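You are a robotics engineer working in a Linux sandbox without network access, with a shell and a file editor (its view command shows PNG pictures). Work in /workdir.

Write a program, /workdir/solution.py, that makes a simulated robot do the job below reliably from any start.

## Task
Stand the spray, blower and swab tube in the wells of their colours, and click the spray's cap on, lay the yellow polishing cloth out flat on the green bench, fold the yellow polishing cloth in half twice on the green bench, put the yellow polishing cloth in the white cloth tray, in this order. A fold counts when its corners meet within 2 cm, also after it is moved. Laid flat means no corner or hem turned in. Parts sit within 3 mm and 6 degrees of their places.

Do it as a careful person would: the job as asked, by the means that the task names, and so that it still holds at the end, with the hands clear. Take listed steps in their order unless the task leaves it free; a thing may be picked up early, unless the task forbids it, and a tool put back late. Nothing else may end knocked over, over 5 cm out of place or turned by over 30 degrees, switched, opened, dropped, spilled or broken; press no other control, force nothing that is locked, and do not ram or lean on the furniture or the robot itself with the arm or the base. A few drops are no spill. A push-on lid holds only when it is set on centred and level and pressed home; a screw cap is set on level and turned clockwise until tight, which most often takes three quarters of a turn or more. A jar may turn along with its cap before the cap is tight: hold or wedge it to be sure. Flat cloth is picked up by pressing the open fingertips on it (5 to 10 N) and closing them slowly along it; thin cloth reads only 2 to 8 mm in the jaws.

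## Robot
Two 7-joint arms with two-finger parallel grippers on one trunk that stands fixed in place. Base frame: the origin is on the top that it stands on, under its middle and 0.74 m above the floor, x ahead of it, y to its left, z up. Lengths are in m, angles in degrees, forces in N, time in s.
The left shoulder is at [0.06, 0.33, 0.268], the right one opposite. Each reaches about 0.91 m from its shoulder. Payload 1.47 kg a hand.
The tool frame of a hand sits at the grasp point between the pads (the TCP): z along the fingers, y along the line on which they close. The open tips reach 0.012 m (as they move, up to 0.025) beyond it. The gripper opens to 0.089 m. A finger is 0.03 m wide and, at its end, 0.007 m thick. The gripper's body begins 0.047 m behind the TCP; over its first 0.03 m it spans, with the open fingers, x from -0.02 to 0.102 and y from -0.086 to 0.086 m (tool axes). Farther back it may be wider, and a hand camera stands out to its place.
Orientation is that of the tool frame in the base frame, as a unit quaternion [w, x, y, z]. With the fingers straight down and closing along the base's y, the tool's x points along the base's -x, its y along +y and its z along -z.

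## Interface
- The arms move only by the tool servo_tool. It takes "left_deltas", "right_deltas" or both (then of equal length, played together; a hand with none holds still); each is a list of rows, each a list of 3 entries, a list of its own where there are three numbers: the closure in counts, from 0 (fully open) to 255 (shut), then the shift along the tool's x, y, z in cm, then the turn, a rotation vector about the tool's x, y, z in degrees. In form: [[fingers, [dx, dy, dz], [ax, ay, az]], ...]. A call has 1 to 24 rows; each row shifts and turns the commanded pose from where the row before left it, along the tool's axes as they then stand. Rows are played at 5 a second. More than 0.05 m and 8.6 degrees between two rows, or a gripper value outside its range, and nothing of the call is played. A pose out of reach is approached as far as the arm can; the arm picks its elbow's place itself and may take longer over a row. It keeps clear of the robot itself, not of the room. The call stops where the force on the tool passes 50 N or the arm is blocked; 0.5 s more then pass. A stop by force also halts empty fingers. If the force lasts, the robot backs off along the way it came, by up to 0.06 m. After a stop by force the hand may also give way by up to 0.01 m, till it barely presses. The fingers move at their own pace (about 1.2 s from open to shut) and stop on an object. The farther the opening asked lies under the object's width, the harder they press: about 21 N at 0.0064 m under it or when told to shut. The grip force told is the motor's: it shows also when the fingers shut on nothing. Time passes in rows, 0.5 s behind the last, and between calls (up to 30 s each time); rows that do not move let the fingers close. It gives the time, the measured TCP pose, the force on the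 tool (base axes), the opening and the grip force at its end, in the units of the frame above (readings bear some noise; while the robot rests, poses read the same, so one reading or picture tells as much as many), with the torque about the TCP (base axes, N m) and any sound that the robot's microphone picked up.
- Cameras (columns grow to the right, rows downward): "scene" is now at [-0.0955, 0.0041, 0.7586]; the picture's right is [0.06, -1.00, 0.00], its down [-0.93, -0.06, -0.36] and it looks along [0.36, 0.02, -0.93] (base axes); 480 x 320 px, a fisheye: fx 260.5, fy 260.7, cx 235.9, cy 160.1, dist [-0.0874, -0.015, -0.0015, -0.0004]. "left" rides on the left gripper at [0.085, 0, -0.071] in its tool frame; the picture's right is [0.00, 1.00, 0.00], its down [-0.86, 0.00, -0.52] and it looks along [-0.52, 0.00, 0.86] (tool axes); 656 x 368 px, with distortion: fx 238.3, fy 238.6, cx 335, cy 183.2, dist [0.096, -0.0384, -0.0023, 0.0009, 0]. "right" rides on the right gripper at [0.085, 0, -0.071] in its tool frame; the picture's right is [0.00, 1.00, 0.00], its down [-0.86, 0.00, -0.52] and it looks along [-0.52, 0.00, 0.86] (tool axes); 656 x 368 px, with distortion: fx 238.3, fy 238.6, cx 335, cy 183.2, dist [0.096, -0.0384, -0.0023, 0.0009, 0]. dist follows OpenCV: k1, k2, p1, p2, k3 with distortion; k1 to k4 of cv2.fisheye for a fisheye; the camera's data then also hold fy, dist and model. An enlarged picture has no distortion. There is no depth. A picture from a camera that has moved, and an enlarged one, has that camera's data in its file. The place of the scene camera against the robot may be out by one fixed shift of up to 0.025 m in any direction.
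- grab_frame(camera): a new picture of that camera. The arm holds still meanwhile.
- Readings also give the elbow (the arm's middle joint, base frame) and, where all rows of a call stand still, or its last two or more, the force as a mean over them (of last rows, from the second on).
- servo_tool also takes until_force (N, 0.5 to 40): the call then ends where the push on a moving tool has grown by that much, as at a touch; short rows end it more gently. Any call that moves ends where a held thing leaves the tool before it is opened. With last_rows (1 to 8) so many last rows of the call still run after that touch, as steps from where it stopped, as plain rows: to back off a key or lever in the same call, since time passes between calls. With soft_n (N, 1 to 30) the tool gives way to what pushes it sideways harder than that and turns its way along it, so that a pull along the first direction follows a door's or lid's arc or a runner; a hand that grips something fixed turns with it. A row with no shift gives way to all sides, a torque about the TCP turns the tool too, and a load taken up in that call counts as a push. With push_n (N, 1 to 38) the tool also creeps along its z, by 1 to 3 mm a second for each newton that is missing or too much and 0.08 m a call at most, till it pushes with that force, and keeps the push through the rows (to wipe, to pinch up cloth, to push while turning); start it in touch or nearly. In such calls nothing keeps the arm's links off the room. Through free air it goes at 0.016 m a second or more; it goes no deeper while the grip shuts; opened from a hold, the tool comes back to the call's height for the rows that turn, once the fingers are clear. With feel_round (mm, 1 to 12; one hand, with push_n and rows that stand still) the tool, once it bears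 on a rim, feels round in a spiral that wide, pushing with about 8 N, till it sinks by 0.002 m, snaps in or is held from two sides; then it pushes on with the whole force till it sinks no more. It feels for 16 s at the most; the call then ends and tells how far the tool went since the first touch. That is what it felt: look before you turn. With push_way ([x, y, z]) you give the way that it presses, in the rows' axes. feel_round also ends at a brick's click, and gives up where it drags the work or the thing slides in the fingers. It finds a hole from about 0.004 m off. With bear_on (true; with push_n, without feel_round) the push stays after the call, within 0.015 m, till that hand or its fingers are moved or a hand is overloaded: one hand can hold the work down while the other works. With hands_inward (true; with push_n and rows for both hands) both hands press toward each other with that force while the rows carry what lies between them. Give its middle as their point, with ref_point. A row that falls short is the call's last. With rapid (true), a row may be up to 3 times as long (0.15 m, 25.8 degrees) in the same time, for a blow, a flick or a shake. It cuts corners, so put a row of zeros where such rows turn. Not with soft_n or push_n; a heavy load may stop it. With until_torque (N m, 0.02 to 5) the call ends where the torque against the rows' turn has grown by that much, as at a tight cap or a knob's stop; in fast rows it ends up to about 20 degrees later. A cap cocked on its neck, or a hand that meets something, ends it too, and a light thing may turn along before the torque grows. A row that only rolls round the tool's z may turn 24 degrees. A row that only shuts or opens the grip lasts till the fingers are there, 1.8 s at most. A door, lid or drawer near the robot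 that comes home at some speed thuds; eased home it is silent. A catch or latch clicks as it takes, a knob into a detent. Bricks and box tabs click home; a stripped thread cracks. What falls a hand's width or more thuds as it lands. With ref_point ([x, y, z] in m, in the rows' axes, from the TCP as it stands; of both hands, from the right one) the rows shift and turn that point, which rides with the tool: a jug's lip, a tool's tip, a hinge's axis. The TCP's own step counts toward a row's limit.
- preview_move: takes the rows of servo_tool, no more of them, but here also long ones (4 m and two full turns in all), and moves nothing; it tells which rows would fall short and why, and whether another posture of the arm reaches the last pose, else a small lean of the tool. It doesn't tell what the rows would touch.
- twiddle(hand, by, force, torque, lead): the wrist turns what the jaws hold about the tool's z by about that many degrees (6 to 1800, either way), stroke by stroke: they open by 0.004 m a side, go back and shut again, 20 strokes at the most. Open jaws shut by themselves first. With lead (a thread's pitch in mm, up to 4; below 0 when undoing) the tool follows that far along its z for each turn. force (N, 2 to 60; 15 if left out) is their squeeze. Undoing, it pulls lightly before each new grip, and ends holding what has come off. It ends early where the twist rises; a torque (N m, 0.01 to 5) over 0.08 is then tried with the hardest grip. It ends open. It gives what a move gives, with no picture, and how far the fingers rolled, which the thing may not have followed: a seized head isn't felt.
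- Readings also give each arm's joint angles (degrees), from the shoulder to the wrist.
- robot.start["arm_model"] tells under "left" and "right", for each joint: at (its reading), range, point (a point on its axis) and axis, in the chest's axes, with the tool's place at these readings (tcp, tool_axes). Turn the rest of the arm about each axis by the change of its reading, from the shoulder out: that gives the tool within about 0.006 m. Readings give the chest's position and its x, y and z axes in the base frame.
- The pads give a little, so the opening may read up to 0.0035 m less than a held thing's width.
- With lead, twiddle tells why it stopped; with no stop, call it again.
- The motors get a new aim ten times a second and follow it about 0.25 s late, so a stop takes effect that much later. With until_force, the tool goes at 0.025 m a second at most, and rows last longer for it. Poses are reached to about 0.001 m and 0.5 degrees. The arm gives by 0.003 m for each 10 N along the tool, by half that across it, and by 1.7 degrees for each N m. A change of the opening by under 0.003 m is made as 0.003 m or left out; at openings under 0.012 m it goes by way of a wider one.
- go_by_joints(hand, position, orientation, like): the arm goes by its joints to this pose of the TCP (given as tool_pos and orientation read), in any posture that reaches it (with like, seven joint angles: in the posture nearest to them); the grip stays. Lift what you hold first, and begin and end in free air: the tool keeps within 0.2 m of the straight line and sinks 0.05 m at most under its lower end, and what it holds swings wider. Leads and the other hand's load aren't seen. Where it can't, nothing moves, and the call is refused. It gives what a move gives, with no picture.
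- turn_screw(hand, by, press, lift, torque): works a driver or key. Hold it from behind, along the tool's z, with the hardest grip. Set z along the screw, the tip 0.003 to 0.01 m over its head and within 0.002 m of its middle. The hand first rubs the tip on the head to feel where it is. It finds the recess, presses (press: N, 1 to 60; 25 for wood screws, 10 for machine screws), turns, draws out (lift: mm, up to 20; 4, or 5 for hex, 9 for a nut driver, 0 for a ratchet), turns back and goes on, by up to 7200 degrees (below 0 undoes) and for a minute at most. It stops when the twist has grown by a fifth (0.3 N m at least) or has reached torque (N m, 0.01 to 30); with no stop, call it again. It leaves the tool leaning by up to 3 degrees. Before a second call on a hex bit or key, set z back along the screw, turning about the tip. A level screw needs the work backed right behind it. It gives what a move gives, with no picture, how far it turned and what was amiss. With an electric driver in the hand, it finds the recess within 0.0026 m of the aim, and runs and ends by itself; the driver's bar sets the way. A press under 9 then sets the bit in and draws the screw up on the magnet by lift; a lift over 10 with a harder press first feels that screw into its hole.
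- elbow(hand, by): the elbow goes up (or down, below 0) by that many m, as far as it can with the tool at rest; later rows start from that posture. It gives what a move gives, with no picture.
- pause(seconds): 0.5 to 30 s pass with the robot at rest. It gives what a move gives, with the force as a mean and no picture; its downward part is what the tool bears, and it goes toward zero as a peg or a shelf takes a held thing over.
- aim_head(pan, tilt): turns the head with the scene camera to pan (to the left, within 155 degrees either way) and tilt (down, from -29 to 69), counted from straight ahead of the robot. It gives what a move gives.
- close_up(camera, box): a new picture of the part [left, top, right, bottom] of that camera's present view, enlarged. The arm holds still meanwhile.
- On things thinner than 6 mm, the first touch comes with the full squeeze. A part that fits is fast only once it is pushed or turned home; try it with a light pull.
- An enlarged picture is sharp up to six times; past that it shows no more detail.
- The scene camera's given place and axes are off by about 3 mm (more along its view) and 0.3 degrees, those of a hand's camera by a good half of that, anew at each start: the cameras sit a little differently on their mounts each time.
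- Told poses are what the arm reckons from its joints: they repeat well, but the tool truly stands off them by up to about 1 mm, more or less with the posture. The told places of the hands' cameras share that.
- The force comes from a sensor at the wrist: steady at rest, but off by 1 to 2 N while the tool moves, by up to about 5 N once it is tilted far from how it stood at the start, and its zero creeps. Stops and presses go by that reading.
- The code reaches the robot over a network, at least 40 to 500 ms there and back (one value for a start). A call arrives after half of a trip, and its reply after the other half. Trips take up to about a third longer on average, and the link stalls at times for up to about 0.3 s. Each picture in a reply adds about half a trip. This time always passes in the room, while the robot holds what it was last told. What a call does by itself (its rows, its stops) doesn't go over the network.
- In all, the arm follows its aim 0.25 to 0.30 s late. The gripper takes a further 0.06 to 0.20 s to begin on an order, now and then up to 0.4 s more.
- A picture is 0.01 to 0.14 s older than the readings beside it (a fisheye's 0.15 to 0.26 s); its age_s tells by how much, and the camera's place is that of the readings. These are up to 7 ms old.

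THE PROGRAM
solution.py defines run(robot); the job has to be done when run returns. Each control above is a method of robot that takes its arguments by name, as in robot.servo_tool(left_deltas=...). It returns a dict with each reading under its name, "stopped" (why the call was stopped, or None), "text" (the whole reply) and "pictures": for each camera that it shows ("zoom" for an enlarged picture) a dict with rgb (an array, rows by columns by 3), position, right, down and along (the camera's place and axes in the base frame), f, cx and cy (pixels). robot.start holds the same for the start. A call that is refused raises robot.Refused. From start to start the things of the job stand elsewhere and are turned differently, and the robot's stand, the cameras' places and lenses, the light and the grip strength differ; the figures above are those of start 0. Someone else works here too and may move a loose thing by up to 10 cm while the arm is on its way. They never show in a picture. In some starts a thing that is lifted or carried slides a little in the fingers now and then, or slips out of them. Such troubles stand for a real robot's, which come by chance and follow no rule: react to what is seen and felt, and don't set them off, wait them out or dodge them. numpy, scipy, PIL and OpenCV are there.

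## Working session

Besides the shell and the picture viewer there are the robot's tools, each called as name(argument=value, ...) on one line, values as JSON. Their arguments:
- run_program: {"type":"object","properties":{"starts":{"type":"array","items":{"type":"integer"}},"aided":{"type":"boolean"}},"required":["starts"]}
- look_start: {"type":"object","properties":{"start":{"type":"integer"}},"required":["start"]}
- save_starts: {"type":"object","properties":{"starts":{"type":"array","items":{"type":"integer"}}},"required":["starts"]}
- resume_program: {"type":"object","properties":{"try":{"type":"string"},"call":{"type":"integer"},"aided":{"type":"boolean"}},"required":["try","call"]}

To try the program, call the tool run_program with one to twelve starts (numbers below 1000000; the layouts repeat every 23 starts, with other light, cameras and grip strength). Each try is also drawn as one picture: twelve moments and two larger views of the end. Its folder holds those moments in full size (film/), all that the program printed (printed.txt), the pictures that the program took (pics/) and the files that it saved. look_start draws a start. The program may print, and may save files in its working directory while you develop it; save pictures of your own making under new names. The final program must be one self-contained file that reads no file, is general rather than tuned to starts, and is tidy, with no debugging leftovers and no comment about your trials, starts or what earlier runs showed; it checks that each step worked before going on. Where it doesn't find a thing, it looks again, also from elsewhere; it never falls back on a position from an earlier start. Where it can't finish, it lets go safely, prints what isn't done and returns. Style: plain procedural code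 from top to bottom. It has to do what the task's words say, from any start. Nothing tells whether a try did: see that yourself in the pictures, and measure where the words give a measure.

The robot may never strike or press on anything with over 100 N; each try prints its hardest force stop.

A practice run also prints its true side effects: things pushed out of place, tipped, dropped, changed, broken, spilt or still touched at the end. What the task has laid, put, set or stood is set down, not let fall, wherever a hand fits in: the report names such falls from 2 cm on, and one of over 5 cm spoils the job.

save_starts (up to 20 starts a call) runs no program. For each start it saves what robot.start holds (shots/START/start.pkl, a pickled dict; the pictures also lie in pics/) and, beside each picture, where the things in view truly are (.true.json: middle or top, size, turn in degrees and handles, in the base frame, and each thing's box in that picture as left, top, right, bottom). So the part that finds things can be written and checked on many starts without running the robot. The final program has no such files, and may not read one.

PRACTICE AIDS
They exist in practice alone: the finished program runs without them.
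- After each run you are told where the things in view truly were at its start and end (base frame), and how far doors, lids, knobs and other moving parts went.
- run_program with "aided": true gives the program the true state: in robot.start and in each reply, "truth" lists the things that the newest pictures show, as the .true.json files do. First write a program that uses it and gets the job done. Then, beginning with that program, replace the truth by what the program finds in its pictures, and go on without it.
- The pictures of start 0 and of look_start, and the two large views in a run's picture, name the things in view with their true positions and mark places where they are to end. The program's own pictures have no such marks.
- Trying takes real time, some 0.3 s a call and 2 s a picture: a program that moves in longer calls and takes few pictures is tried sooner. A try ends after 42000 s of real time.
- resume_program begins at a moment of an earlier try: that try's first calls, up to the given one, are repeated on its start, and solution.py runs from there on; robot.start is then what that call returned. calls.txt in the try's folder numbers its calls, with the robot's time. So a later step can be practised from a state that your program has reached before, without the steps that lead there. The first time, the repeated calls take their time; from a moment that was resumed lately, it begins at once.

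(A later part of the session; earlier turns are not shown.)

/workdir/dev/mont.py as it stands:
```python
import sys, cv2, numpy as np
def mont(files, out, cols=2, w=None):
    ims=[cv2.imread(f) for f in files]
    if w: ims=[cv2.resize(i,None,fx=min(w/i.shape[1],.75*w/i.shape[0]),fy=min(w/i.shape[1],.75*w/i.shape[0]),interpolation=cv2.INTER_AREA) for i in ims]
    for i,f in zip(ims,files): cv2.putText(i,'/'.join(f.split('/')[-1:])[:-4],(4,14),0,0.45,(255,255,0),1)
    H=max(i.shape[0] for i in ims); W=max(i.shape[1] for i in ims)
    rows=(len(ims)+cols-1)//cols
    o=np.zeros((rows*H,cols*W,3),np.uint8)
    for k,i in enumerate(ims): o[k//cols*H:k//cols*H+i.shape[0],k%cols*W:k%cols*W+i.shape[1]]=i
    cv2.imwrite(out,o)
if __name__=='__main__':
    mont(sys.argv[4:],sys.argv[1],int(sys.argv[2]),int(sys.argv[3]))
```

```bash
cd /workdir && cat src/d_items.py; cat dev/build.sh dev/hooks.py dev/clothlog.py dev/redo.py dev/cl.sh dev/last.sh
```

```text
# ---------------------------------------------------------------- standing things in the rack

PAD = 0.01             # from the TCP to the middle of the pads
CAP_SEAT = 0.086       # the height of the cap's foot on the spray
HOVER = 0.035          # how high a carried thing passes over its goal


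def clearance(hand, poses, width, posts, load=()):
    """The least gap on the way through poses, below 0 where it is out of easy reach.

    load is a list of spheres (x, y, z, radius) in the tool frame."""
    least, before = 1.0, None
    way = [between(a, b, share) for a, b in zip(poses, poses[1:])
           for share in np.arange(0, 1, 1 / (1 + int(max(norm(b[0] - a[0]) / 0.025, turn_between(a, b) / 12))))]
    for pose in poses[-1:] + way[::-1]:
        easy = posture(hand, pose)
        if easy is None or least <= 0 or (before is not None and np.abs(easy[0] - before).max() > 45):
            return -1.0
        spheres = hand_spheres(pose, width)
        carried = [(*(pose[0] + pose[1] @ sphere[:3]), sphere[3]) for sphere in load]
        least = min(least, gap_to_posts(np.vstack([spheres, *carried]), posts),
                    (spheres[:, 2] - spheres[:, 3] + 0.015 * (spheres[:, 3] < 0.01)).min(),
                    gap_to_posts(vec([*easy[2], 0.055]), robot_posts()))
        before = easy[0]
    return least


def grip_of(name, place):
    return THINGS[name]["grip" if place[1][2] > 0.5 else "waist"]


def yaws_for(place):
    """The hand's yaws that suit a standing or a lying thing."""
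    return range(-180, 180, 15) if abs(place[1][2]) > 0.5 else [yaw_of(place[1]), yaw_of(-place[1])]


def grip_pose(name, place, yaw, tilt):
    axes = downward(yaw, tilt)
    pads = place[0] + grip_of(name, place)[0] * place[1]
    if name == "blower" and place[1][2] > 0.5:
        return pads - FINGER_REACH * axes[:, 2], axes  # the tips alone bear on its tapering nozzle
    lowest = 0.0165 * np.cos(np.radians(tilt)) + 0.015 * abs(np.sin(np.radians(tilt)))
    pads[2] = max(pads[2], floor_at(pads) + lowest + 0.002)
    return pads - PAD * axes[:, 2], axes


def in_tool(pose, place):
    return (place[0] - pose[0]) @ pose[1], place[1] @ pose[1]


def set_pose(held, place, yaw):
    """The hand's pose that puts a held thing (its place in the tool frame) in a place."""
    tilt = np.arctan2(held[1][0], -held[1][2]) - np.arctan2(place[1] @ heading(yaw), place[1][2])
    axes = downward(yaw, np.degrees(tilt))
    return place[0] - axes @ held[0], axes


def load_spheres(name, held):
    thing = THINGS[name]
    heights = np.arange(0.008, thing["height"], 0.012)
    radii = [next(radius for top, radius in thing["bulk"] if top >= height) for height in heights]
    return [(*(held[0] + max(height, 0.7 * radius) * held[1]), radius) for height, radius in zip(heights, radii)]


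def home_of(name):
    if name == "cap":
        return state["things"]["spray"][0] + CAP_SEAT * UP, UP
    return state["wells"][WELL_OF[name]], UP


def spare_spots(posts):
    """Free spots on the bench, the handiest first."""
    room = cv2.distanceTransform(np.uint8(state["bench"]), cv2.DIST_L2, 5) * 0.005
    spots = bench_grid(0.005)[::6, ::6][room[::6, ::6] > 0.04]
    gaps = [min(gap_to_posts(vec([*spot, 0]), posts), 0.09) for spot in spots]
    order = np.argsort([abs(norm((spot - shoulder("right"))[:2]) - 0.48) + 0.2 * abs(spot[1] + 0.25) - 4 * gap
                        for spot, gap in zip(spots, gaps)])
    return [spots[k] for k in order if gaps[k] > 0.04]


def carry_route(hand, name, grip, goal, held, width, posts):
    """The lowest clear way from a grip to a pose just over the goal's rim, or None."""
    foot = goal[0] + goal[1] @ held[0]
    rim = WELL_FLOOR + THINGS["spray"]["height"] if foot[2] > CAP_SEAT else WELL_RIM
    over = shifted(goal, max(rim + HOVER - foot[2], HOVER) * UP)
    lifted = shifted(grip, 0.03 * UP)
    for lift, radius in itertools.product((0.0, 0.025, 0.05, 0.09, 0.12), (0.25, 0.3, 0.36)):
        z = goal[0][2] - foot[2] + WELL_RIM + HOVER + lift
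        first, last = raised(lifted, z), raised(over, z)
        middle = raised(between(first, last, 0.5), last[0][2] - 0.03)
        route = [lifted, unfolded(hand, first, radius - 0.03), unfolded(hand, middle, radius),
                 unfolded(hand, last, min(radius, 0.27)), over]
        if clearance(hand, route[1:], width, posts, load_spheres(name, held)) > 0.008 \
                and clearance(hand, route[:2], width, posts, load_spheres(name, held)) > 0.003:
            return route
    return None


def plan_transfer(hand, name, goals, slack):
    """The easiest way to take a thing to one of some places, or None. The jaws open by slack more than it needs."""
    place, posts = state["things"][name], bench_posts(but=name)
    width = grip_of(name, place)[1]
    choices = []

    def cost(pose, opening):
        gap = clearance(hand, approach(hand, pose), opening, posts)
        if gap < 0.003:
            return np.inf
        joints = posture(hand, pose)[0]
        return max(0.02 - gap, 0) / 0.008 + (joints[4] / 60) ** 2 + (joints[6] / 130) ** 2 + ramp(joints[3], 160, 177)

    for tilt in (0, -10, -20, -30, -40, -48, 12) if place[1][2] > 0.5 else (0, -20, -30, -36, 30, 45, 55, 62):
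        puts, pairs = {}, []
        for yaw in yaws_for(place):
            grip = grip_pose(name, place, yaw, tilt)
            held, first = in_tool(grip, place), cost(grip, width + slack)
            kind = tuple(np.round(held[1], 2))
            if first < np.inf and kind not in puts:
                puts[kind] = [(cost(set_pose(held, goal, to), width + 0.014), goal, to)
                              for goal in goals for to in yaws_for(goal)]
            pairs += [(abs(tilt) / 25 + first + second + abs(wrap(yaw - to)) / 180, yaw, tilt, goal, to)
                      for second, goal, to in puts.get(kind, []) if first + second < np.inf]
        choices += sorted(pairs, key=lambda pair: pair[0])[:12]
    for _, yaw, tilt, goal, to in sorted(choices, key=lambda choice: choice[0]):
        grip = grip_pose(name, place, yaw, tilt)
        held = in_tool(grip, place)
        if carry_route(hand, name, grip, set_pose(held, goal, to), held, width, posts):
            return dict(hand=hand, yaw=yaw, tilt=tilt, goal=goal, goal_yaw=to, opening=width + slack)
    return None


def handy_lies(name, spots, posts):
    """Ways to lay a thing on these spots, such that a slanted grip can then stand it up."""
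    thing, places = THINGS[name], []
    for spot, aside in itertools.product(spots, (0, -25, 25)):
        yaw = yaw_of(spot - shoulder("right")) + aside
        place = spot + heading(yaw) * thing["height"] / 2 + thing["radius"] * UP, -heading(yaw)
        if clearance("right", approach("right", grip_pose(name, place, yaw, 55)), 0.075, posts) > 0.006:
            places.append(place)
    return places[:18:3]


def choose_transfer(name):
    """Plans the way home for a thing; failing that, to stand it on a spare spot or to lay it there more handily."""
    standing, posts = state["things"][name][1][2] > 0.5, bench_posts(but=name)
    spots = spare_spots(posts)
    upright = [(spot, UP) for spot in spots[:24:4]]
    aims = ([home_of(name)], upright) if standing else (upright, handy_lies(name, spots[:40], posts))
    for hand, slack, goals in itertools.product(HANDS[::-1], (0.026, 0.01), aims):
        plan = plan_transfer(hand, name, goals, slack)
        if plan:
            return dict(plan, home=standing and goals is not upright)
    raise Trouble(f"there is no room to grip the {name}")


def thing_points(name, place):
    return np.vstack([points for _, points in thing_parts(name, *place)])


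def refine_place(hand, name, place):
    """A thing's place as an enlarged picture shows it, or None if it is not there."""
    picture = without_others(close_up(hand, thing_points(name, place)), name)
    if abs(place[1][2]) > 0.5:
        score, found = fit_standing(picture, name, place[0], 0.003)
    else:
        score, found = fit_lying(picture, name, place[0] + place[1] * THINGS[name]["height"] / 2, yaw_of(place[1]), 0.003)
    return found if score > 0.3 and norm(found[0] - place[0]) < 0.008 else None


def pick_up(name, plan):
    """Grips a thing, looking at it again on the way. Returns the grip's pose, or None if the thing is not as planned."""
    hand, place = plan["hand"], state["things"][name]
    width = grip_of(name, place)[1]
    way = approach(hand, grip_pose(name, place, plan["yaw"], plan["tilt"]))
    send_alone(hand, way[0])
    if hand not in state["mount"]:
        look_from(hand, way[0])
    state["opening"][hand] = plan["opening"]
    for pose in way[:2]:
        move({hand: pose})
        if name not in spot_things(photograph(hand)) and pose is way[1]:
            del state["things"][name]
            return None
        now = state["things"][name]
        if (norm(now[0] - place[0]) > 0.012 or now[1] @ place[1] < 0.98
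                or clearance(hand, way, plan["opening"], bench_posts(but=name)) < 0):
            return None
    place = refine_place(hand, name, now)
    if place is None:
        return None
    yaw = min(yaws_for(place), key=lambda yaw: abs(wrap(yaw - plan["yaw"])))
    state["things"][name], way = place, approach(hand, grip_pose(name, place, yaw, plan["tilt"]))
    move({hand: way[2]}, step=0.02)
    if glide({hand: way[3]}, step=0.005, until_force=5):
        return None
    set_opening([hand], 0)
    return way[3] if abs(reading(hand, "width") - width) < 0.007 else None


def press_down(hand, force, **options):
    play({hand: [pose_of(hand)] * 6}, push_n=force, push_way=(-UP @ pose_of(hand)[1]).tolist(), **options)


def lower_to(hand, pose):
    """Lowers the held thing till it touches. Returns how far over the pose that was."""
    if not glide({hand: shifted(pose, 0.006 * UP)}, step=0.005, until_force=4):
        glide({hand: shifted(pose, -0.004 * UP)}, step=0.0015, until_force=4)
    return pose_of(hand)[0][2] - pose[0][2]


def carry(hand, route):
    """Takes the held thing through a route. Returns whether that went well."""
    return not (glide({hand: route[0]}, step=0.015) or glide(*({hand: pose} for pose in route[1:]), step=0.025))


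def insert(hand, goal, feel):
    """Lowers the held thing into its well, feeling for the way in if told to. Returns whether it went in."""
    short = lower_to(hand, goal)
    if short > 0.024 and feel:
        press_down(hand, 8, feel_round=6)
    elif 0.006 < short < 0.024:
        lower_to(hand, goal)
    return pose_of(hand)[0][2] - goal[0][2] < 0.02


def set_cap_on(hand, goal, feel):
    """Sets the held cap on the spray, and presses as hard as the grip allows. Returns whether it went on."""
    spray = state["things"]["spray"]
    score, found = fit_standing(close_up(hand, thing_points("spray", spray)), "spray", spray[0], 0.002)
    if score > 0.2 and norm(found[0] - spray[0]) < 0.004:
        goal, state["things"]["spray"] = shifted(goal, found[0] - spray[0]), found
    move({hand: raised(goal, pose_of(hand)[0][2])})
    state["heard"] = ""
    if lower_to(hand, goal) > 0.019 and feel:
        press_down(hand, 8, feel_round=4)
    for force in (10, 20):
        if not state["heard"] and pose_of(hand)[0][2] - goal[0][2] < 0.019:
            press_down(hand, force, bear_on=True)
    return pose_of(hand)[0][2] - goal[0][2] < 0.009 or bool(state["heard"])


def click_cap(hand):
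    """Presses on the cap with shut fingertips, unless it has clicked already."""
    axes = pose_of(hand)[1]
    tip = vec(-0.014 * np.clip(10 * axes[2, 0], -1, 1), 0, FINGER_REACH)
    for _ in range(2):
        if not state["heard"]:
            touch = home_of("cap")[0] + THINGS["cap"]["height"] * UP - axes @ tip, axes
            set_opening([hand], 0)
            move({hand: shifted(touch, 0.02 * UP)}, step=0.02)
            lower_to(hand, touch)
            for force in (24, 38, 38):
                if not state["heard"]:
                    press_down(hand, force, bear_on=True)
            move({hand: approach(hand, touch)[1]}, step=0.02)
    if not state["heard"]:
        state["doubts"].append("the cap was pressed on, but no click was heard")


def transfer(name, plan, feel):
    """Takes a thing to the place of a plan, else back to where it was. Returns whether it got there."""
    hand, grip = plan["hand"], pick_up(name, plan)
    place, route = state["things"].get(name), None
    if grip:
        held, width = in_tool(grip, place), grip_of(name, place)[1]
        goal = set_pose(held, plan["goal"], plan["goal_yaw"])
        route = carry_route(hand, name, grip, goal, held, width, bench_posts(but=name))
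    if route is None:
        set_opening([hand], max(reading(hand, "width") + 0.014, state["opening"][hand], 0.04))
        return False
    there = carry(hand, route)
    if there and plan["home"]:
        there = (set_cap_on if name == "cap" else insert)(hand, goal, feel)
    elif there:
        lower_to(hand, goal)
    if reading(hand, "width") < 0.002:
        del state["things"][name]
        return False
    if not there:
        here = pose_of(hand)[0]
        done = min(range(len(route)), key=lambda k: norm(route[k][0] - here))
        if carry(hand, [shifted(pose, 0.01 * UP) for pose in route[done::-1]]):
            lower_to(hand, grip)
    set_opening([hand], width + 0.014)
    state["things"][name] = plan["goal"] if there else place
    return there


def is_home(hand, name):
    """Whether a thing is seen standing in its place."""
    home = home_of(name)
    picture = close_up(hand, thing_points(name, home), 25)
    score, found = fit(picture, lambda v: thing_parts(name, home[0] + [*v, 0]), [0, 0], [0.002] * 2)
    return score > (0.3 if name in ("blower", "cap") else 0.17) and norm(found) < 0.008


def put_home(name):
    for attempt in range(10):
        if name not in state["things"]:
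            command("pause", seconds=2)
            search_for(name)
        plan = choose_transfer(name)
        hand = plan["hand"]
        if transfer(name, plan, feel=attempt % 3 == 2):
            move(*({hand: pose} for pose in approach(hand, pose_of(hand))[2:0:-1]))
            if plan["home"] and is_home(hand, name):
                if name == "cap":
                    click_cap(hand)
                state["done"].append(name)
                return
            if plan["home"] or name not in spot_things(photograph(hand)):
                del state["things"][name]
    raise Trouble(f"the {name} could not be put in its place")
cd /workdir; cat src/*.py dev/devlib.py "$@" > solution.py; python3 -m py_compile solution.py
def K():
    TRUTH.pop('yellow polishing cloth',None); command('grab_frame',camera='scene'); c=cloth_truth()
    return np.array(c['own_corners']) if c else np.zeros((4,3))
def mm(v): return (np.asarray(v)*1000).round().astype(int).tolist()
def gaps(tag):
    k=K(); log(tag,mm(k),'gaps',mm(norm(k-np.roll(k,-1,0))),mm(norm(k[:2]-k[2:])),'tips',[mm(tips_of(h)) for h in HANDS if tips_of(h)[2]<.06]); return k
def after(name,f):
    g=globals()[name]
    def w(*a,**k):
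        r=g(*a,**k); f(r,*a); return r
    globals()[name]=w
def before(name,f):
    g=globals()[name]
    def w(*a,**k):
        f(*a); return g(*a,**k)
    globals()[name]=w
PHASE=['items']
def phase(n): return lambda *a:(PHASE.__setitem__(0,n),log('==',n))
def _cn(r,pic,guess,*a):
    c=cloth_truth()
    if c and r is not None:
        k=np.array(c['own_corners']); i=np.argsort(norm(k-r))[:2]; log('corner',mm((r-guess)[:2]),'truth-found',[mm(k[j]-r) for j in i if norm(k[j]-r)<.04])
    else: log('corner',r,guess)
after('corner_near',_cn)
after('pinch',lambda r,h,*a:log('pinch',h,reading(h,'width')))
after('stretch',lambda r,*a:log('stretch',round(2*(r+OFF_CORNER)+.015,3)))
after('clamp_end',lambda r,*a:(log('clamp',r,reading('left','width')),gaps('clamped')))
after('slide',lambda r,c,d,i:gaps(f'slid {mm(d)}'))
def _shape(r,p):
    c=cloth_truth(); log('shape',mm(r[1]),mm(r[2]),'open',c and c['lies_open'],mm(r[0][:,:2]))
after('shape_of',_shape)
after('put_home',lambda r,n:log('home',n,true_place(n)))
after('attempt',lambda r,*a:r and log('TROUBLE',r))
import sys; before('set_down',lambda *a:log('set_down',a,sys.exc_info()[1]))
before('spread_cloth',phase('spread')); before('fold_lengthwise',phase('fold1')); before('fold_crosswise',phase('fold2')); before('stow_cloth',phase('stow'))
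after('spread_cloth',lambda r:gaps('FLAT')); after('fold_lengthwise',lambda *a:gaps('FOLD1')); after('fold_crosswise',lambda *a:gaps('FOLD2')); after('stow_cloth',lambda *a:gaps('END'))
before('let_go',lambda *a:PHASE[0]=='fold1' and gaps('held'))
trace('transfer')
VIEWS=[]; LAST={}
def top_view(p,pts=None,tag=''):
    x,y=np.mgrid[.65:.05:-.002,.46:-.34:-.002]
    im=np.ascontiguousarray(sample(np.float32(p['rgb']),project(p,np.stack([x,y,0*x+.003],-1))).astype(np.uint8)[...,::-1])
    c=cloth_truth()
    if c:
        for i,k in enumerate(c['own_corners']): cv2.circle(im,UV(k),2,(255,0,0),-1); cv2.putText(im,f"{i}" + (f"^{k[2]*1000:.0f}" if k[2]>0.008 else ''),UV(k),0,.4,(255,0,0),1)
        tag+=f" open {c['lies_open']}"
    if pts is not None:
        for t in find_tips(pts): cv2.putText(im,f"{t['worth']*9.4:.0f}",tuple(np.add(UV(t['point']),(-8,12))),0,.35,(0,0,255),1)
    cv2.putText(im,tag,(2,12),0,.45,(255,255,255),1)
    VIEWS.append(im); save_views()
def UV(q): return (int((.46-q[1])*500),int((.65-q[0])*500))
def save_views():
    v=VIEWS+[0*VIEWS[0]]*(-len(VIEWS)%5)
    cv2.imwrite('views.png',np.vstack([np.hstack(v[i:i+5]) for i in range(0,len(v),5)]))
_outline=cloth_outline
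def cloth_outline(p,*a,**k):
    pts=_outline(p,*a,**k)
    if p['f']<300 and PHASE[0]!='stow': return pts
    top_view(p,pts,str(_n[0]))
    LAST.setdefault('shots',[]).append(dict(pic={k:v for k,v in p.items() if k not in('colour','blurred','smooth','light')},truth=cloth_truth(),pts=pts,call=_n[0]))
    pickle.dump(dict(shots=LAST['shots'],state={k:v for k,v in state.items() if k not in('robot','readings')}),open('out.pkl','wb'))
    return pts
_pinch=pinch
def pinch(h,q,out,*a,**k):
    if VIEWS: cv2.line(VIEWS[-1],UV(q),UV(q+out*.036),(0,0,0) if h=='left' else (255,0,255),2); save_views()
    return _pinch(h,q,out,*a,**k)
def reboot(robot,run):
    boot(robot); o=pickle.load(open(f'/workdir/runs/{run}/out.pkl','rb'))['state']
    for k in ('mount','bench_colour','things','wells','tray','bench','done'): state[k]=o[k]
def snap(name,p): cv2.imwrite(name+'.png',p['rgb'][...,::-1])
def rows(hand,items,**o):
    """items: (width, base-frame shift)"""
    R=pose_of(hand)[1]; state['opening'][hand]=items[-1][0]
    return command('servo_tool',**{hand+'_deltas':[[int(round(255*(1-w/OPEN))),(100*np.asarray(d,float)@R).tolist(),[0,0,0]] for w,d in items]},**o)
def tipcam(hand,name):
    p=pose_of(hand); t=p[0]+p[1][:,2]*0.02; snap(name,close_up(hand,[t+p[1][:,1]*.07,t-p[1][:,1]*.07,t+[0,0,.02]],4))
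def peek(hand,point,name,r=0.06):
    point=np.asarray(point,float); snap(name,close_up(hand,[point+[a*r,b*r,0] for a in(-1,1) for b in(-1,1)],2))
def over(hand,point,yaw,z=0.12):
    return leaning(hand,at_height(point,z),yaw)
def wrench(hand,tag):
    R=pose_of(hand)[1]; log(tag,hand,'z',round(pose_of(hand)[0][2],4),'F',np.round(reading(hand,'wrist_force')@R,1),'T',np.round(reading(hand,'torque')@R,3),'w',reading(hand,'width'),'tilt',np.degrees(R[2,:2]).round(2))
def press(hand,n,force,w=None):
    w=state['opening'][hand] if w is None else w
    return rows(hand,[(w,[0,0,0])]*n,push_n=force,bear_on=True)
def sceneshot(name,pts,r=0.03):
    s=command('grab_frame',camera='scene')['pictures']['scene']
    A=np.array([s['right'],s['down'],s['along']]); q=(np.asarray(pts,float)-s['position'])@A.T
    px=cv2.fisheye.distortPoints((q[:,:2]/q[:,2:])[None],np.array([[s['f'],0,s['cx']],[0,s['fy'],s['cy']],[0,0,1]]),np.array(s['dist'],float))[0]
    m=(px.min(0)+px.max(0))/2; h=max(np.ptp(px[:,0])/3,np.ptp(px[:,1])/2)/2+6; m=np.clip(m,[3*h,2*h],[480-3*h,320-2*h])
    snap(name,command('close_up',camera='scene',box=[int(v) for v in (m[0]-3*h,m[1]-2*h,m[0]+3*h,m[1]+2*h)])['pictures']['zoom'])
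def both(hands,widths,force,still=3):
    d={h+'_deltas':[[int(round(255*(1-state['opening'][h]/OPEN))),[0,0,0],[0,0,0]]]*still+[[int(round(255*(1-w/OPEN))),[0,0,0],[0,0,0]] for w in widths] for h in hands}
    for h in hands: state['opening'][h]=widths[-1]
    return command('servo_tool',**d,push_n=force)
def topshot(name,pts,hand='left'):
    c=np.mean(pts,0); look_from(hand,(vec(min(c[0]+.1,.56),c[1],0.3),downward(0,10)))
    snap(name,close_up(hand,pts,25))
def tip_pose(tips,yaw,tilt=0):
    R=downward(yaw,tilt); return np.asarray(tips,float)-FINGER_REACH*R[:,2]+UP*0.015*abs(np.sin(np.radians(tilt))),R
def shot(n,hands=HANDS):
    k=gaps(n); sceneshot(n,list(k)+[pose_of(h)[0] for h in hands])
def rel(path,ws): return [[int(round(255*(1-w/OPEN))),(100*a[1].T@(b[0]-a[0])).tolist(),Rotation.from_matrix(a[1].T@b[1]).as_rotvec(degrees=True).tolist()] for w,a,b in zip(ws[1:],path,path[1:])]
def send(hand,path,ws,**o):
    state['opening'][hand]=ws[-1]; return command('servo_tool',**{hand+'_deltas':rel(path,ws)},**o)
import pickle,glob,numpy as np
for f in sorted(glob.glob('/workdir/src/[a-y]_*.py')): exec(open(f).read())
np.set_printoptions(precision=3,suppress=True,linewidth=200)
def redevelop(p,hand='left'):
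    state['pose'][hand]=(np.zeros(3),np.eye(3)); q=develop(hand,{k:v for k,v in p.items() if k!='axes'}); q['position']=p['position']; return q
# usage: cl.sh rundir [pattern to drop]  (compact cloth log)
grep -v -E "STOP servo_tool touch|transfer|\] home |${2:-XXXX}" $1/log.txt | sed -E 's/ [0-9]+s [0-9]+r\]/]/; s/, /,/g' | cut -c1-190
# usage: last.sh cols width files...   (log + montage of the newest run folder; width = of the whole montage)
cd /workdir; d=$(ls -d runs/* | tail -1); echo $d; sh dev/cl.sh $d; cd $d; c=$1; w=$2; shift; shift
[ -n "$c" ] && python3 ../../dev/mont.py /tmp/m.png $c $((w/c)) $(eval ls $@)
```

```bash
cd /workdir && cat dev/devlib.py; for s in 2 4 9 18; do echo "== $s"; grep -E "shape|FLAT|FOLD|END|TROUBLE|stretch|home" runs/067_start$s/log.txt | sed -E 's/ [0-9]+s [0-9]+r\]/]/; s/, /,/g' | cut -c1-150; done
```

```text
# ======== dev only
import builtins, pickle, time
np.set_printoptions(precision=4,suppress=True,linewidth=170)
_log=open('log.txt','w'); _t0=time.time(); _n=[0]; TRUTH={}
def log(*a):
    builtins.print(f"[{_n[0]} {state.get('readings',{}).get('clock',0):.0f}s {time.time()-_t0:.0f}r]",*a,file=_log,flush=True)
def note_truth(r):
    for t in r.get('truth') or []:
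        if 'centre' in t: TRUTH[t['name']]=t
        elif t['name']=='green bench': TRUTH['bench']=t
_command=command
def command(name,**kw):
    r=_command(name,**kw); _n[0]+=1; note_truth(r)
    if r.get('stopped'): log('STOP',name,r['stopped'][:110].replace('the force on the tool changed by as much as was asked','touch').split(';')[0])
    return r
def boot(robot):
    state.update(robot=robot,pose={},mount={},bench_colour={},things={},done=[],wells=None,tray=None,bench=False,heard="",doubts=[]); note_truth(robot.start)
    if 'left_tool_pos' not in robot.start: command('pause',seconds=0.5)
    else: take_readings(robot.start)
    state['opening']={h:(0 if reading(h,'width')<0.01 else min(OPEN,reading(h,'width'))) for h in HANDS}
def show(tag,h):
    log(tag,h,reading(h,'tool_pos'),'F',reading(h,'wrist_force'),'w',reading(h,'width'),reading(h,'finger_force'),'J',reading(h,'joint angles'))
def cloth_truth(): return TRUTH.get('yellow polishing cloth')
def cinfo(tag):
    c=cloth_truth()
    if not c: return None
    k=np.array(c['own_corners']); log(tag,'open',c['lies_open'],'top',c['top_z'],k.tolist(),'sides',norm(k-np.roll(k,-1,0)).round(3)); return k
NAMES={'spray':'cleaner spray','blower':'dust blower','swab tube':'swab tube','cap':'spray cap'}
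def short(v):
    if isinstance(v,dict): return '{..}' if 'goal_yaw' not in v else short(tuple(v[k] for k in ('hand','yaw','tilt','goal_yaw')))+('' if v.get('home',1) else short(v['goal']))
    if isinstance(v,np.ndarray): return str(v.round(4).tolist()) if v.size<=4 else '[]'
    if isinstance(v,(tuple,list)): return '('+','.join(short(x) for x in v[:5])+')'
    if isinstance(v,(float,np.floating)): return f'{v:.4g}'
    return str(v)
def trace(*names):
    for n in names:
        def wrapper(*a,_f=globals()[n],_n=n,**k):
            r=_f(*a,**k); log(_n,short(a),'->',short(r)); return r
        globals()[n]=wrapper
def true_place(name):
    t=TRUTH.get(NAMES[name]); return None if t is None else (t['centre'],t['tilt'])
def variant():
    """next line of dev/queue.txt"""
    import fcntl
    with open('/workdir/dev/queue.txt','r+') as f:
        fcntl.flock(f,fcntl.LOCK_EX); L=f.read().strip().split('\n'); f.seek(0); f.truncate(); f.write('\n'.join(L[1:]))
    log('VARIANT',L[0]); return eval(L[0])
== 2
[26] home spray ([0.241,-0.25,0.06],0)
[52] TROUBLE there is no room to grip the blower
[68] home swab tube ([0.241,-0.124,0.05],0)
[90] home cap ([0.24,-0.25,0.106],0)
[90] TROUBLE there is no room to grip the blower
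[98] shape [137,152,178,112] 46 open 0.2 [[158,89],[273,15],[352,145],[182,199]]
[116] shape [364,178,345,112] 26 open 0.46 [[371,379],[342,16],[516,53],[481,396]]
[130] stretch 0.433
[143] shape [311,479,215,88] 39 open 0.47 [[408,187],[564,-82],[581,396],[404,275]]
[157] stretch 0.348
[170] shape [359,270,375,285] 23 open 0.94 [[269,330],[301,-28],[571,-22],[553,352]]
[184] stretch 0.379
[197] shape [372,278,367,275] 17 open 0.95 [[290,346],[294,-27],[572,-19],[565,348]]
[211] stretch 0.379
[224] shape [360,266,377,289] 21 open 0.94 [[293,347],[315,-12],[581,-19],[582,357]]
[238] stretch 0.38
[251] shape [278,369,275,372] 16 open 0.95 [[289,-25],[567,-23],[568,346],[293,346]]
[265] stretch 0.379
[278] shape [292,375,290,363] 7 open 0.97 [[282,-13],[575,-19],[580,356],[290,350]]
[279] FLAT [[576,354,6],[284,347,1],[289,-20,1],[571,-19,1]] gaps [292,367,282,373] [471,465] tips []
[310] FOLD1 [[214,49,1],[224,52,4],[588,58,2],[585,54,1]] gaps [11,364,5,371] [374,361] tips []
[315] shape [145,366,146,384] 6 open 0.51 [[205,194],[220,50],[586,55],[589,202]]
[326] shape [369,147,383,144] 4 open 0.51 [[253,69],[621,51],[630,198],[247,213]]
[340] FOLD2 [[610,62,5],[608,62,2],[608,61,7],[609,63,6]] gaps [4,5,2,2] [3,4] tips [[613,127,51]]
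[350] shape [149,190,147,188] 4 open 0.26 [[420,205],[420,56],[610,61],[608,208]]
[361] shape [149,190,147,190] 4 open 0.26 [[438,206],[438,57],[628,61],[628,209]]
[373] END [[530,-289,9],[526,-290,5],[526,-292,11],[526,-290,10]] gaps [6,6,2,4] [5,5] tips [[512,-227,45]]
[378] shape [146,185,144,184] 4 open 0.26 [[341,-146],[342,-292],[526,-292],[525,-148]]
== 4
[28] home spray ([0.239,-0.25,0.06],0)
[46] home blower ([0.239,-0.186,0.068],0)
[65] home swab tube ([0.24,-0.126,0.05],0)
[101] home cap ([0.24,-0.25,0.106],0)
[109] shape [146,161,198,163] 51 open 0.26 [[228,71],[356,2],[428,146],[250,232]]
[127] shape [124,346,113,342] 33 open 0.39 [[349,16],[470,-12],[502,332],[391,356]]
[141] stretch 0.372
[154] shape [122,366,171,352] 13 open 0.48 [[291,-2],[408,-36],[472,324],[303,349]]
[168] stretch 0.388
[181] shape [278,209,386,250] 80 open 0.6 [[319,304],[369,31],[567,-33],[564,353]]
[201] stretch 0.486
[214] shape [485,262,160,261] 38 open 0.55 [[338,397],[355,-87],[548,90],[554,250]]
[228] stretch 0.373
[241] shape [374,291,352,290] 14 open 0.96 [[290,352],[291,-22],[582,-4],[580,348]]
[255] stretch 0.381
[268] shape [364,284,374,291] 14 open 0.96 [[290,349],[299,-15],[582,-20],[581,354]]
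[282] stretch 0.38
[295] shape [375,285,370,281] 13 open 0.97 [[292,347],[295,-27],[580,-22],[574,348]]
[309] stretch 0.38
[322] shape [278,377,282,364] 16 open 0.94 [[300,-20],[578,-28],[581,349],[299,345]]
[336] stretch 0.381
[349] shape [375,277,367,270] 22 open 0.94 [[292,353],[293,-23],[569,-17],[562,350]]
[363] stretch 0.377
[376] shape [370,281,376,283] 14 open 0.96 [[300,351],[304,-19],[584,-22],[582,355]]
[390] stretch 0.383
[403] shape [377,274,367,275] 19 open 0.95 [[292,349],[291,-29],[565,-22],[567,345]]
[417] stretch 0.383
[425] TROUBLE the cloth could not be laid out flat
[430] shape [370,279,376,281] 14 open 0.94 [[300,350],[302,-20],[581,-21],[580,355]]
[444] stretch 0.377
[457] shape [377,275,370,277] 17 open 0.95 [[291,352],[294,-25],[569,-18],[568,352]]
[471] stretch 0.38
[484] shape [369,281,377,278] 15 open 0.96 [[303,347],[302,-22],[583,-23],[581,354]]
[498] stretch 0.382
[511] shape [377,274,366,277] 19 open 0.94 [[289,345],[293,-32],[567,-22],[566,344]]
[525] stretch 0.38
[538] shape [275,377,279,357] 19 open 0.93 [[299,-4],[574,-15],[584,363],[305,353]]
[552] stretch 0.383
[565] shape [376,279,368,277] 16 open 0.97 [[292,349],[293,-27],[571,-19],[568,350]]
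[579] stretch 0.382
[592] shape [282,377,286,371] 13 open 0.97 [[301,-22],[583,-22],[581,355],[295,350]]
[606] stretch 0.378
[619] shape [282,371,278,377] 14 open 0.97 [[292,-23],[574,-20],[572,351],[294,354]]
[633] stretch 0.377
[646] shape [371,284,376,284] 11 open 0.96 [[296,351],[299,-20],[583,-21],[580,356]]
[647] FLAT [[285,-20,1],[578,-22,1],[578,356,2],[285,348,3]] gaps [293,378,293,368] [477,472] tips []
[678] FOLD1 [[587,62,3],[592,61,2],[217,58,1],[226,62,5]] gaps [5,375,11,361] [370,366] tips []
[683] shape [146,368,146,380] 5 open 0.51 [[212,205],[224,60],[592,63],[592,209]]
[694] shape [372,147,379,145] 5 open 0.52 [[252,76],[624,59],[629,206],[250,222]]
[708] FOLD2 [[605,56,7],[607,56,5],[604,57,3],[601,56,1]] gaps [3,4,4,7] [4,7] tips [[610,119,51]]
[718] shape [150,192,147,190] 3 open 0.26 [[418,205],[415,56],[607,55],[608,202]]
[729] shape [150,192,148,190] 3 open 0.27 [[440,205],[437,56],[629,54],[630,201]]
[741] END [[524,-292,13],[526,-292,11],[528,-290,7],[524,-290,5]] gaps [3,5,4,8] [7,7] tips [[510,-228,48]]
[746] shape [186,144,183,145] 3 open 0.26 [[339,-292],[525,-293],[524,-149],[341,-147]]
== 9
[24] home spray ([0.19,-0.25,0.06],0)
[41] home blower ([0.19,-0.185,0.068],0)
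[59] home swab tube ([0.19,-0.124,0.05],0)
[80] home cap ([0.19,-0.25,0.106],0)
[88] shape [165,149,123,150] 34 open 0.24 [[133,214],[141,49],[289,64],[280,187]]
[106] shape [126,366,96,381] 27 open 0.39 [[293,-44],[419,-39],[410,328],[315,337]]
[120] stretch 0.398
[133] shape [144,342,199,389] 57 open 0.52 [[263,-23],[406,-40],[432,301],[243,365]]
[147] stretch 0.384
[160] shape [372,285,368,289] 15 open 0.98 [[238,349],[238,-22],[524,-23],[527,346]]
[175] stretch 0.298
[188] shape [372,299,367,284] 21 open 0.98 [[146,25],[517,7],[521,306],[154,309]]
[203] stretch 0.387
[216] shape [361,285,377,265] 26 open 0.92 [[267,338],[247,-22],[531,-25],[532,352]]
[233] shape [220,184,435,153] 38 open 0.44 [[280,311],[305,93],[434,-38],[408,397]]
[248] stretch 0.405
[261] shape [284,40,351,333] 30 open 0.44 [[263,122],[493,-44],[506,-7],[512,344]]
[275] stretch 0.4
[288] shape [258,21,424,353] 51 open 0.45 [[281,120],[485,-37],[473,-55],[535,365]]
[302] stretch 0.326
[315] shape [292,327,237,291] 36 open 0.76 [[187,-12],[478,-27],[437,298],[201,279]]
[329] stretch 0.361
[342] shape [373,269,359,280] 24 open 0.93 [[240,362],[243,-11],[512,-7],[519,352]]
[360] shape [154,375,132,424] 44 open 0.49 [[243,-27],[394,1],[455,370],[324,390]]
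[374] stretch 0.478
[382] TROUBLE the cloth could not be laid out flat
[387] shape [236,468,193,202] 34 open 0.5 [[325,97],[499,-62],[522,405],[364,295]]
[401] stretch 0.362
[414] shape [287,375,279,356] 9 open 0.94 [[225,1],[510,-38],[528,337],[249,356]]
[415] FLAT [[507,-32,1],[216,5,1],[242,351,1],[523,340,1]] gaps [293,347,281,372] [466,454] tips []
[446] FOLD1 [[184,2,6],[182,-4,4],[548,-7,1],[531,17,3]] gaps [7,366,29,347] [364,350] tips []
[451] shape [370,145,378,145] 5 open 0.51 [[179,0],[548,-6],[554,139],[177,144]]
[462] shape [371,145,379,144] 4 open 0.51 [[199,10],[570,-10],[582,134],[204,155]]
[476] FOLD2 [[551,-21,1],[554,-19,2],[552,-20,8],[539,1,9]] gaps [4,6,25,26] [7,26] tips [[559,43,51]]
[486] shape [189,146,186,150] 4 open 0.26 [[365,-17],[554,-23],[559,124],[374,132]]
[497] shape [189,147,185,150] 5 open 0.26 [[388,-18],[577,-25],[583,122],[398,132]]
[509] END [[465,-288,5],[473,-288,5],[471,-290,9],[463,-270,11]] gaps [8,5,22,19] [7,21] tips [[458,-226,45]]
[514] shape [187,141,188,149] 4 open 0.26 [[285,-287],[472,-288],[472,-148],[284,-138]]
== 18
[24] home spray ([0.24,-0.3,0.06],0)
[48] TROUBLE there is no room to grip the blower
[64] home swab tube ([0.241,-0.175,0.05],0)
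[85] home cap ([0.241,-0.3,0.106],0)
[85] TROUBLE there is no room to grip the blower
[92] shape [141,181,135,163] 62 open 0.23 [[201,242],[252,111],[426,161],[360,279]]
[110] shape [138,311,158,309] 52 open 0.39 [[287,49],[391,-42],[539,232],[415,330]]
[124] stretch 0.386
[137] shape [303,343,246,326] 21 open 0.83 [[275,11],[563,-83],[616,255],[379,321]]
[151] stretch 0.305
[164] shape [285,355,292,352] 17 open 0.93 [[222,260],[218,-25],[573,-19],[574,273]]
[178] stretch 0.294
[191] shape [363,288,350,295] 5 open 0.95 [[221,-33],[584,-33],[584,255],[234,262]]
[206] stretch 0.362
[219] shape [296,366,281,373] 16 open 0.97 [[292,-55],[589,-58],[575,307],[294,318]]
[233] stretch 0.385
[246] shape [371,291,375,294] 6 open 1.0 [[286,310],[291,-61],[582,-66],[580,310]]
[247] FLAT [[578,-66,1],[289,-58,6],[285,308,5],[580,307,1]] gaps [289,366,295,373] [475,467] tips []
[278] FOLD1 [[598,56,1],[591,58,8],[231,46,12],[234,40,15]] gaps [10,360,7,365] [367,358] tips []
[283] shape [144,376,148,381] 8 open 0.5 [[213,183],[223,39],[599,60],[594,207]]
[294] shape [143,380,150,380] 9 open 0.52 [[247,198],[246,55],[626,57],[627,206]]
[308] FOLD2 [[621,43,4],[614,46,13],[618,43,1],[618,44,3]] gaps [12,13,2,3] [4,11] tips [[618,109,50]]
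[318] shape [190,146,190,149] 4 open 0.26 [[431,47],[621,43],[625,189],[434,196]]
[329] shape [189,147,190,148] 4 open 0.26 [[439,47],[628,41],[631,188],[441,195]]
[341] END [[531,-344,12],[524,-341,22],[530,-341,5],[531,-339,6]] gaps [13,18,2,8] [8,18] tips [[509,-278,55]]
[345] shape [147,184,143,186] 4 open 0.26 [[344,-193],[346,-340],[530,-343],[530,-200]]
```

```bash
cd /workdir && head -30 runs/067_start2/log.txt | cut -c1-220; sed -n 1,70p runs/067_start2/calls.txt | cut -c1-150; ls runs/067_start2/pics | head -50
```

```text
[23 35s 35r] STOP servo_tool stopped in row 3 (right hand): touch
[24 36s 36r] transfer (spray,(right,-15,-30,-15)) -> True
[26 37s 38r] home spray ([0.241, -0.25, 0.06], 0)
[40 58s 55r] STOP servo_tool stopped in row 12 (right hand): touch
[42 60s 57r] STOP servo_tool stopped in row 3 (right hand): touch
[43 61s 58r] transfer (blower,(right,15,-20,15)) -> True
[52 74s 144r] TROUBLE there is no room to grip the blower
[65 125s 176r] STOP servo_tool stopped in row 6 (right hand): touch
[66 126s 177r] transfer (swab tube,(right,45,-10,75)) -> True
[68 128s 178r] home swab tube ([0.241, -0.124, 0.05], 0)
[85 150s 197r] STOP servo_tool stopped in row 6 (right hand): touch
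[88 155s 202r] transfer (cap,(right,60,-30,60)) -> True
[90 156s 203r] home cap ([0.24, -0.25, 0.106], 0)
[90 156s 275r] TROUBLE there is no room to grip the blower
[90 156s 275r] == spread
[98 193s 295r] shape [137, 152, 178, 112] 46 open 0.2 [[158, 89], [273, 15], [352, 145], [182, 199]]
[104 206s 330r] pinch left 0.0081
[116 233s 420r] shape [364, 178, 345, 112] 26 open 0.46 [[371, 379], [342, 16], [516, 53], [481, 396]]
[123 248s 439r] pinch right 0.0029
[128 258s 495r] pinch left 0.0052
[130 266s 533r] STOP servo_tool stopped in row 8 (left hand): touch
[130 266s 533r] stretch 0.433
[143 294s 617r] shape [311, 479, 215, 88] 39 open 0.47 [[408, 187], [564, -82], [581, 396], [404, 275]]
[150 308s 638r] pinch left 0.0029
[155 318s 672r] pinch right 0.0031
[157 324s 693r] STOP servo_tool stopped in row 4 (left hand): touch
[157 324s 693r] stretch 0.348
[170 356s 766r] shape [359, 270, 375, 285] 23 open 0.94 [[269, 330], [301, -28], [571, -22], [553, 352]]
[177 370s 785r] pinch right 0.0029
[182 379s 819r] pinch left 0.0029
1 3.4 s go_by_joints
2 8.3 s go_by_joints
3 8.4 s grab_frame
4 8.5 s close_up
5 8.7 s grab_frame
6 13.2 s go_by_joints
7 13.4 s grab_frame
8 15.2 s go_by_joints
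9 15.3 s grab_frame
10 15.4 s close_up
11 18.0 s go_by_joints
12 19.3 s servo_tool
13 19.4 s grab_frame
14 21.5 s servo_tool
15 21.6 s grab_frame
16 22.8 s close_up
17 24.1 s servo_tool
18 25.7 s servo_tool
19 27.1 s servo_tool
20 28.3 s servo_tool
21 30.7 s servo_tool
22 33.7 s servo_tool
23 34.9 s servo_tool
24 36.0 s servo_tool
25 37.2 s servo_tool
26 37.3 s close_up
27 38.8 s elbow
28 40.2 s servo_tool
29 41.7 s go_by_joints
30 43.0 s servo_tool
31 43.1 s grab_frame
32 44.3 s servo_tool
33 44.4 s grab_frame
34 44.8 s close_up
35 46.1 s servo_tool
36 47.7 s servo_tool
37 49.4 s servo_tool
38 50.6 s servo_tool
39 54.4 s servo_tool
40 57.8 s servo_tool
41 58.6 s servo_tool
42 59.6 s servo_tool
43 60.9 s servo_tool
44 62.1 s servo_tool
45 62.1 s close_up
46 64.8 s pause
47 65.7 s elbow
48 67.1 s servo_tool
49 70.1 s go_by_joints
50 70.2 s grab_frame
51 73.7 s go_by_joints
52 73.8 s grab_frame
53 105.8 s go_by_joints
54 107.1 s servo_tool
55 107.2 s grab_frame
56 109.0 s servo_tool
57 109.1 s grab_frame
58 110.3 s close_up
59 111.6 s servo_tool
60 113.3 s servo_tool
61 115.0 s servo_tool
62 116.0 s servo_tool
63 120.4 s servo_tool
64 123.4 s servo_tool
65 125.1 s servo_tool
66 126.3 s servo_tool
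67 127.5 s servo_tool
68 127.8 s close_up
69 129.4 s elbow
70 130.8 s servo_tool
000_left.json
000_left.png
000_right.json
000_right.png
000_scene.json
000_scene.png
004_right.json
004_right.png
005_zoom.json
005_zoom.png
006_right.json
006_right.png
008_right.json
008_right.png
011_right.json
011_right.png
012_zoom.json
012_zoom.png
016_right.json
016_right.png
018_right.json
018_right.png
019_zoom.json
019_zoom.png
032_zoom.json
032_zoom.png
038_right.json
038_right.png
040_right.json
040_right.png
041_zoom.json
041_zoom.png
055_zoom.json
055_zoom.png
062_right.json
062_right.png
064_right.json
064_right.png
068_right.json
068_right.png
070_right.json
070_right.png
071_zoom.json
071_zoom.png
084_zoom.json
084_zoom.png
089_right.json
089_right.png
092_right.json
092_right.png
```

```bash
cd /workdir && python3 dev/mont.py /tmp/m.png 3 560 runs/067_start2/pics/041_zoom.png runs/067_start2/pics/055_zoom.png runs/067_start2/pics/062_right.png runs/067_start2/pics/064_right.png runs/067_start2/pics/071_zoom.png runs/067_start2/pics/084_zoom.png; sed -n 1,8p runs/067_start18/log.txt; ls runs/067_start18/pics | grep png | head -24 | tr '\n' ' '
```

```text
[21 34s 33r] STOP servo_tool stopped in row 6 (right hand): touch
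[22 35s 35r] transfer (spray,(right,0,-40,0)) -> True
[24 37s 36r] home spray ([0.24, -0.3, 0.06], 0)
[38 61s 57r] STOP servo_tool stopped in row 6 (right hand): touch
[39 62s 58r] transfer (blower,(right,15,-20,15)) -> True
[48 76s 137r] TROUBLE there is no room to grip the blower
[61 128s 169r] STOP servo_tool stopped in row 7 (right hand): touch
[62 129s 170r] transfer (swab tube,(right,15,-10,60)) -> True
000_left.png 000_right.png 000_scene.png 004_right.png 005_zoom.png 006_right.png 008_right.png 010_zoom.png 013_right.png 016_right.png 017_zoom.png 029_zoom.png 034_right.png 036_right.png 038_zoom.png 051_zoom.png 057_right.png 060_right.png 064_right.png 066_right.png 067_zoom.png 080_zoom.png 086_right.png 088_right.png 
```

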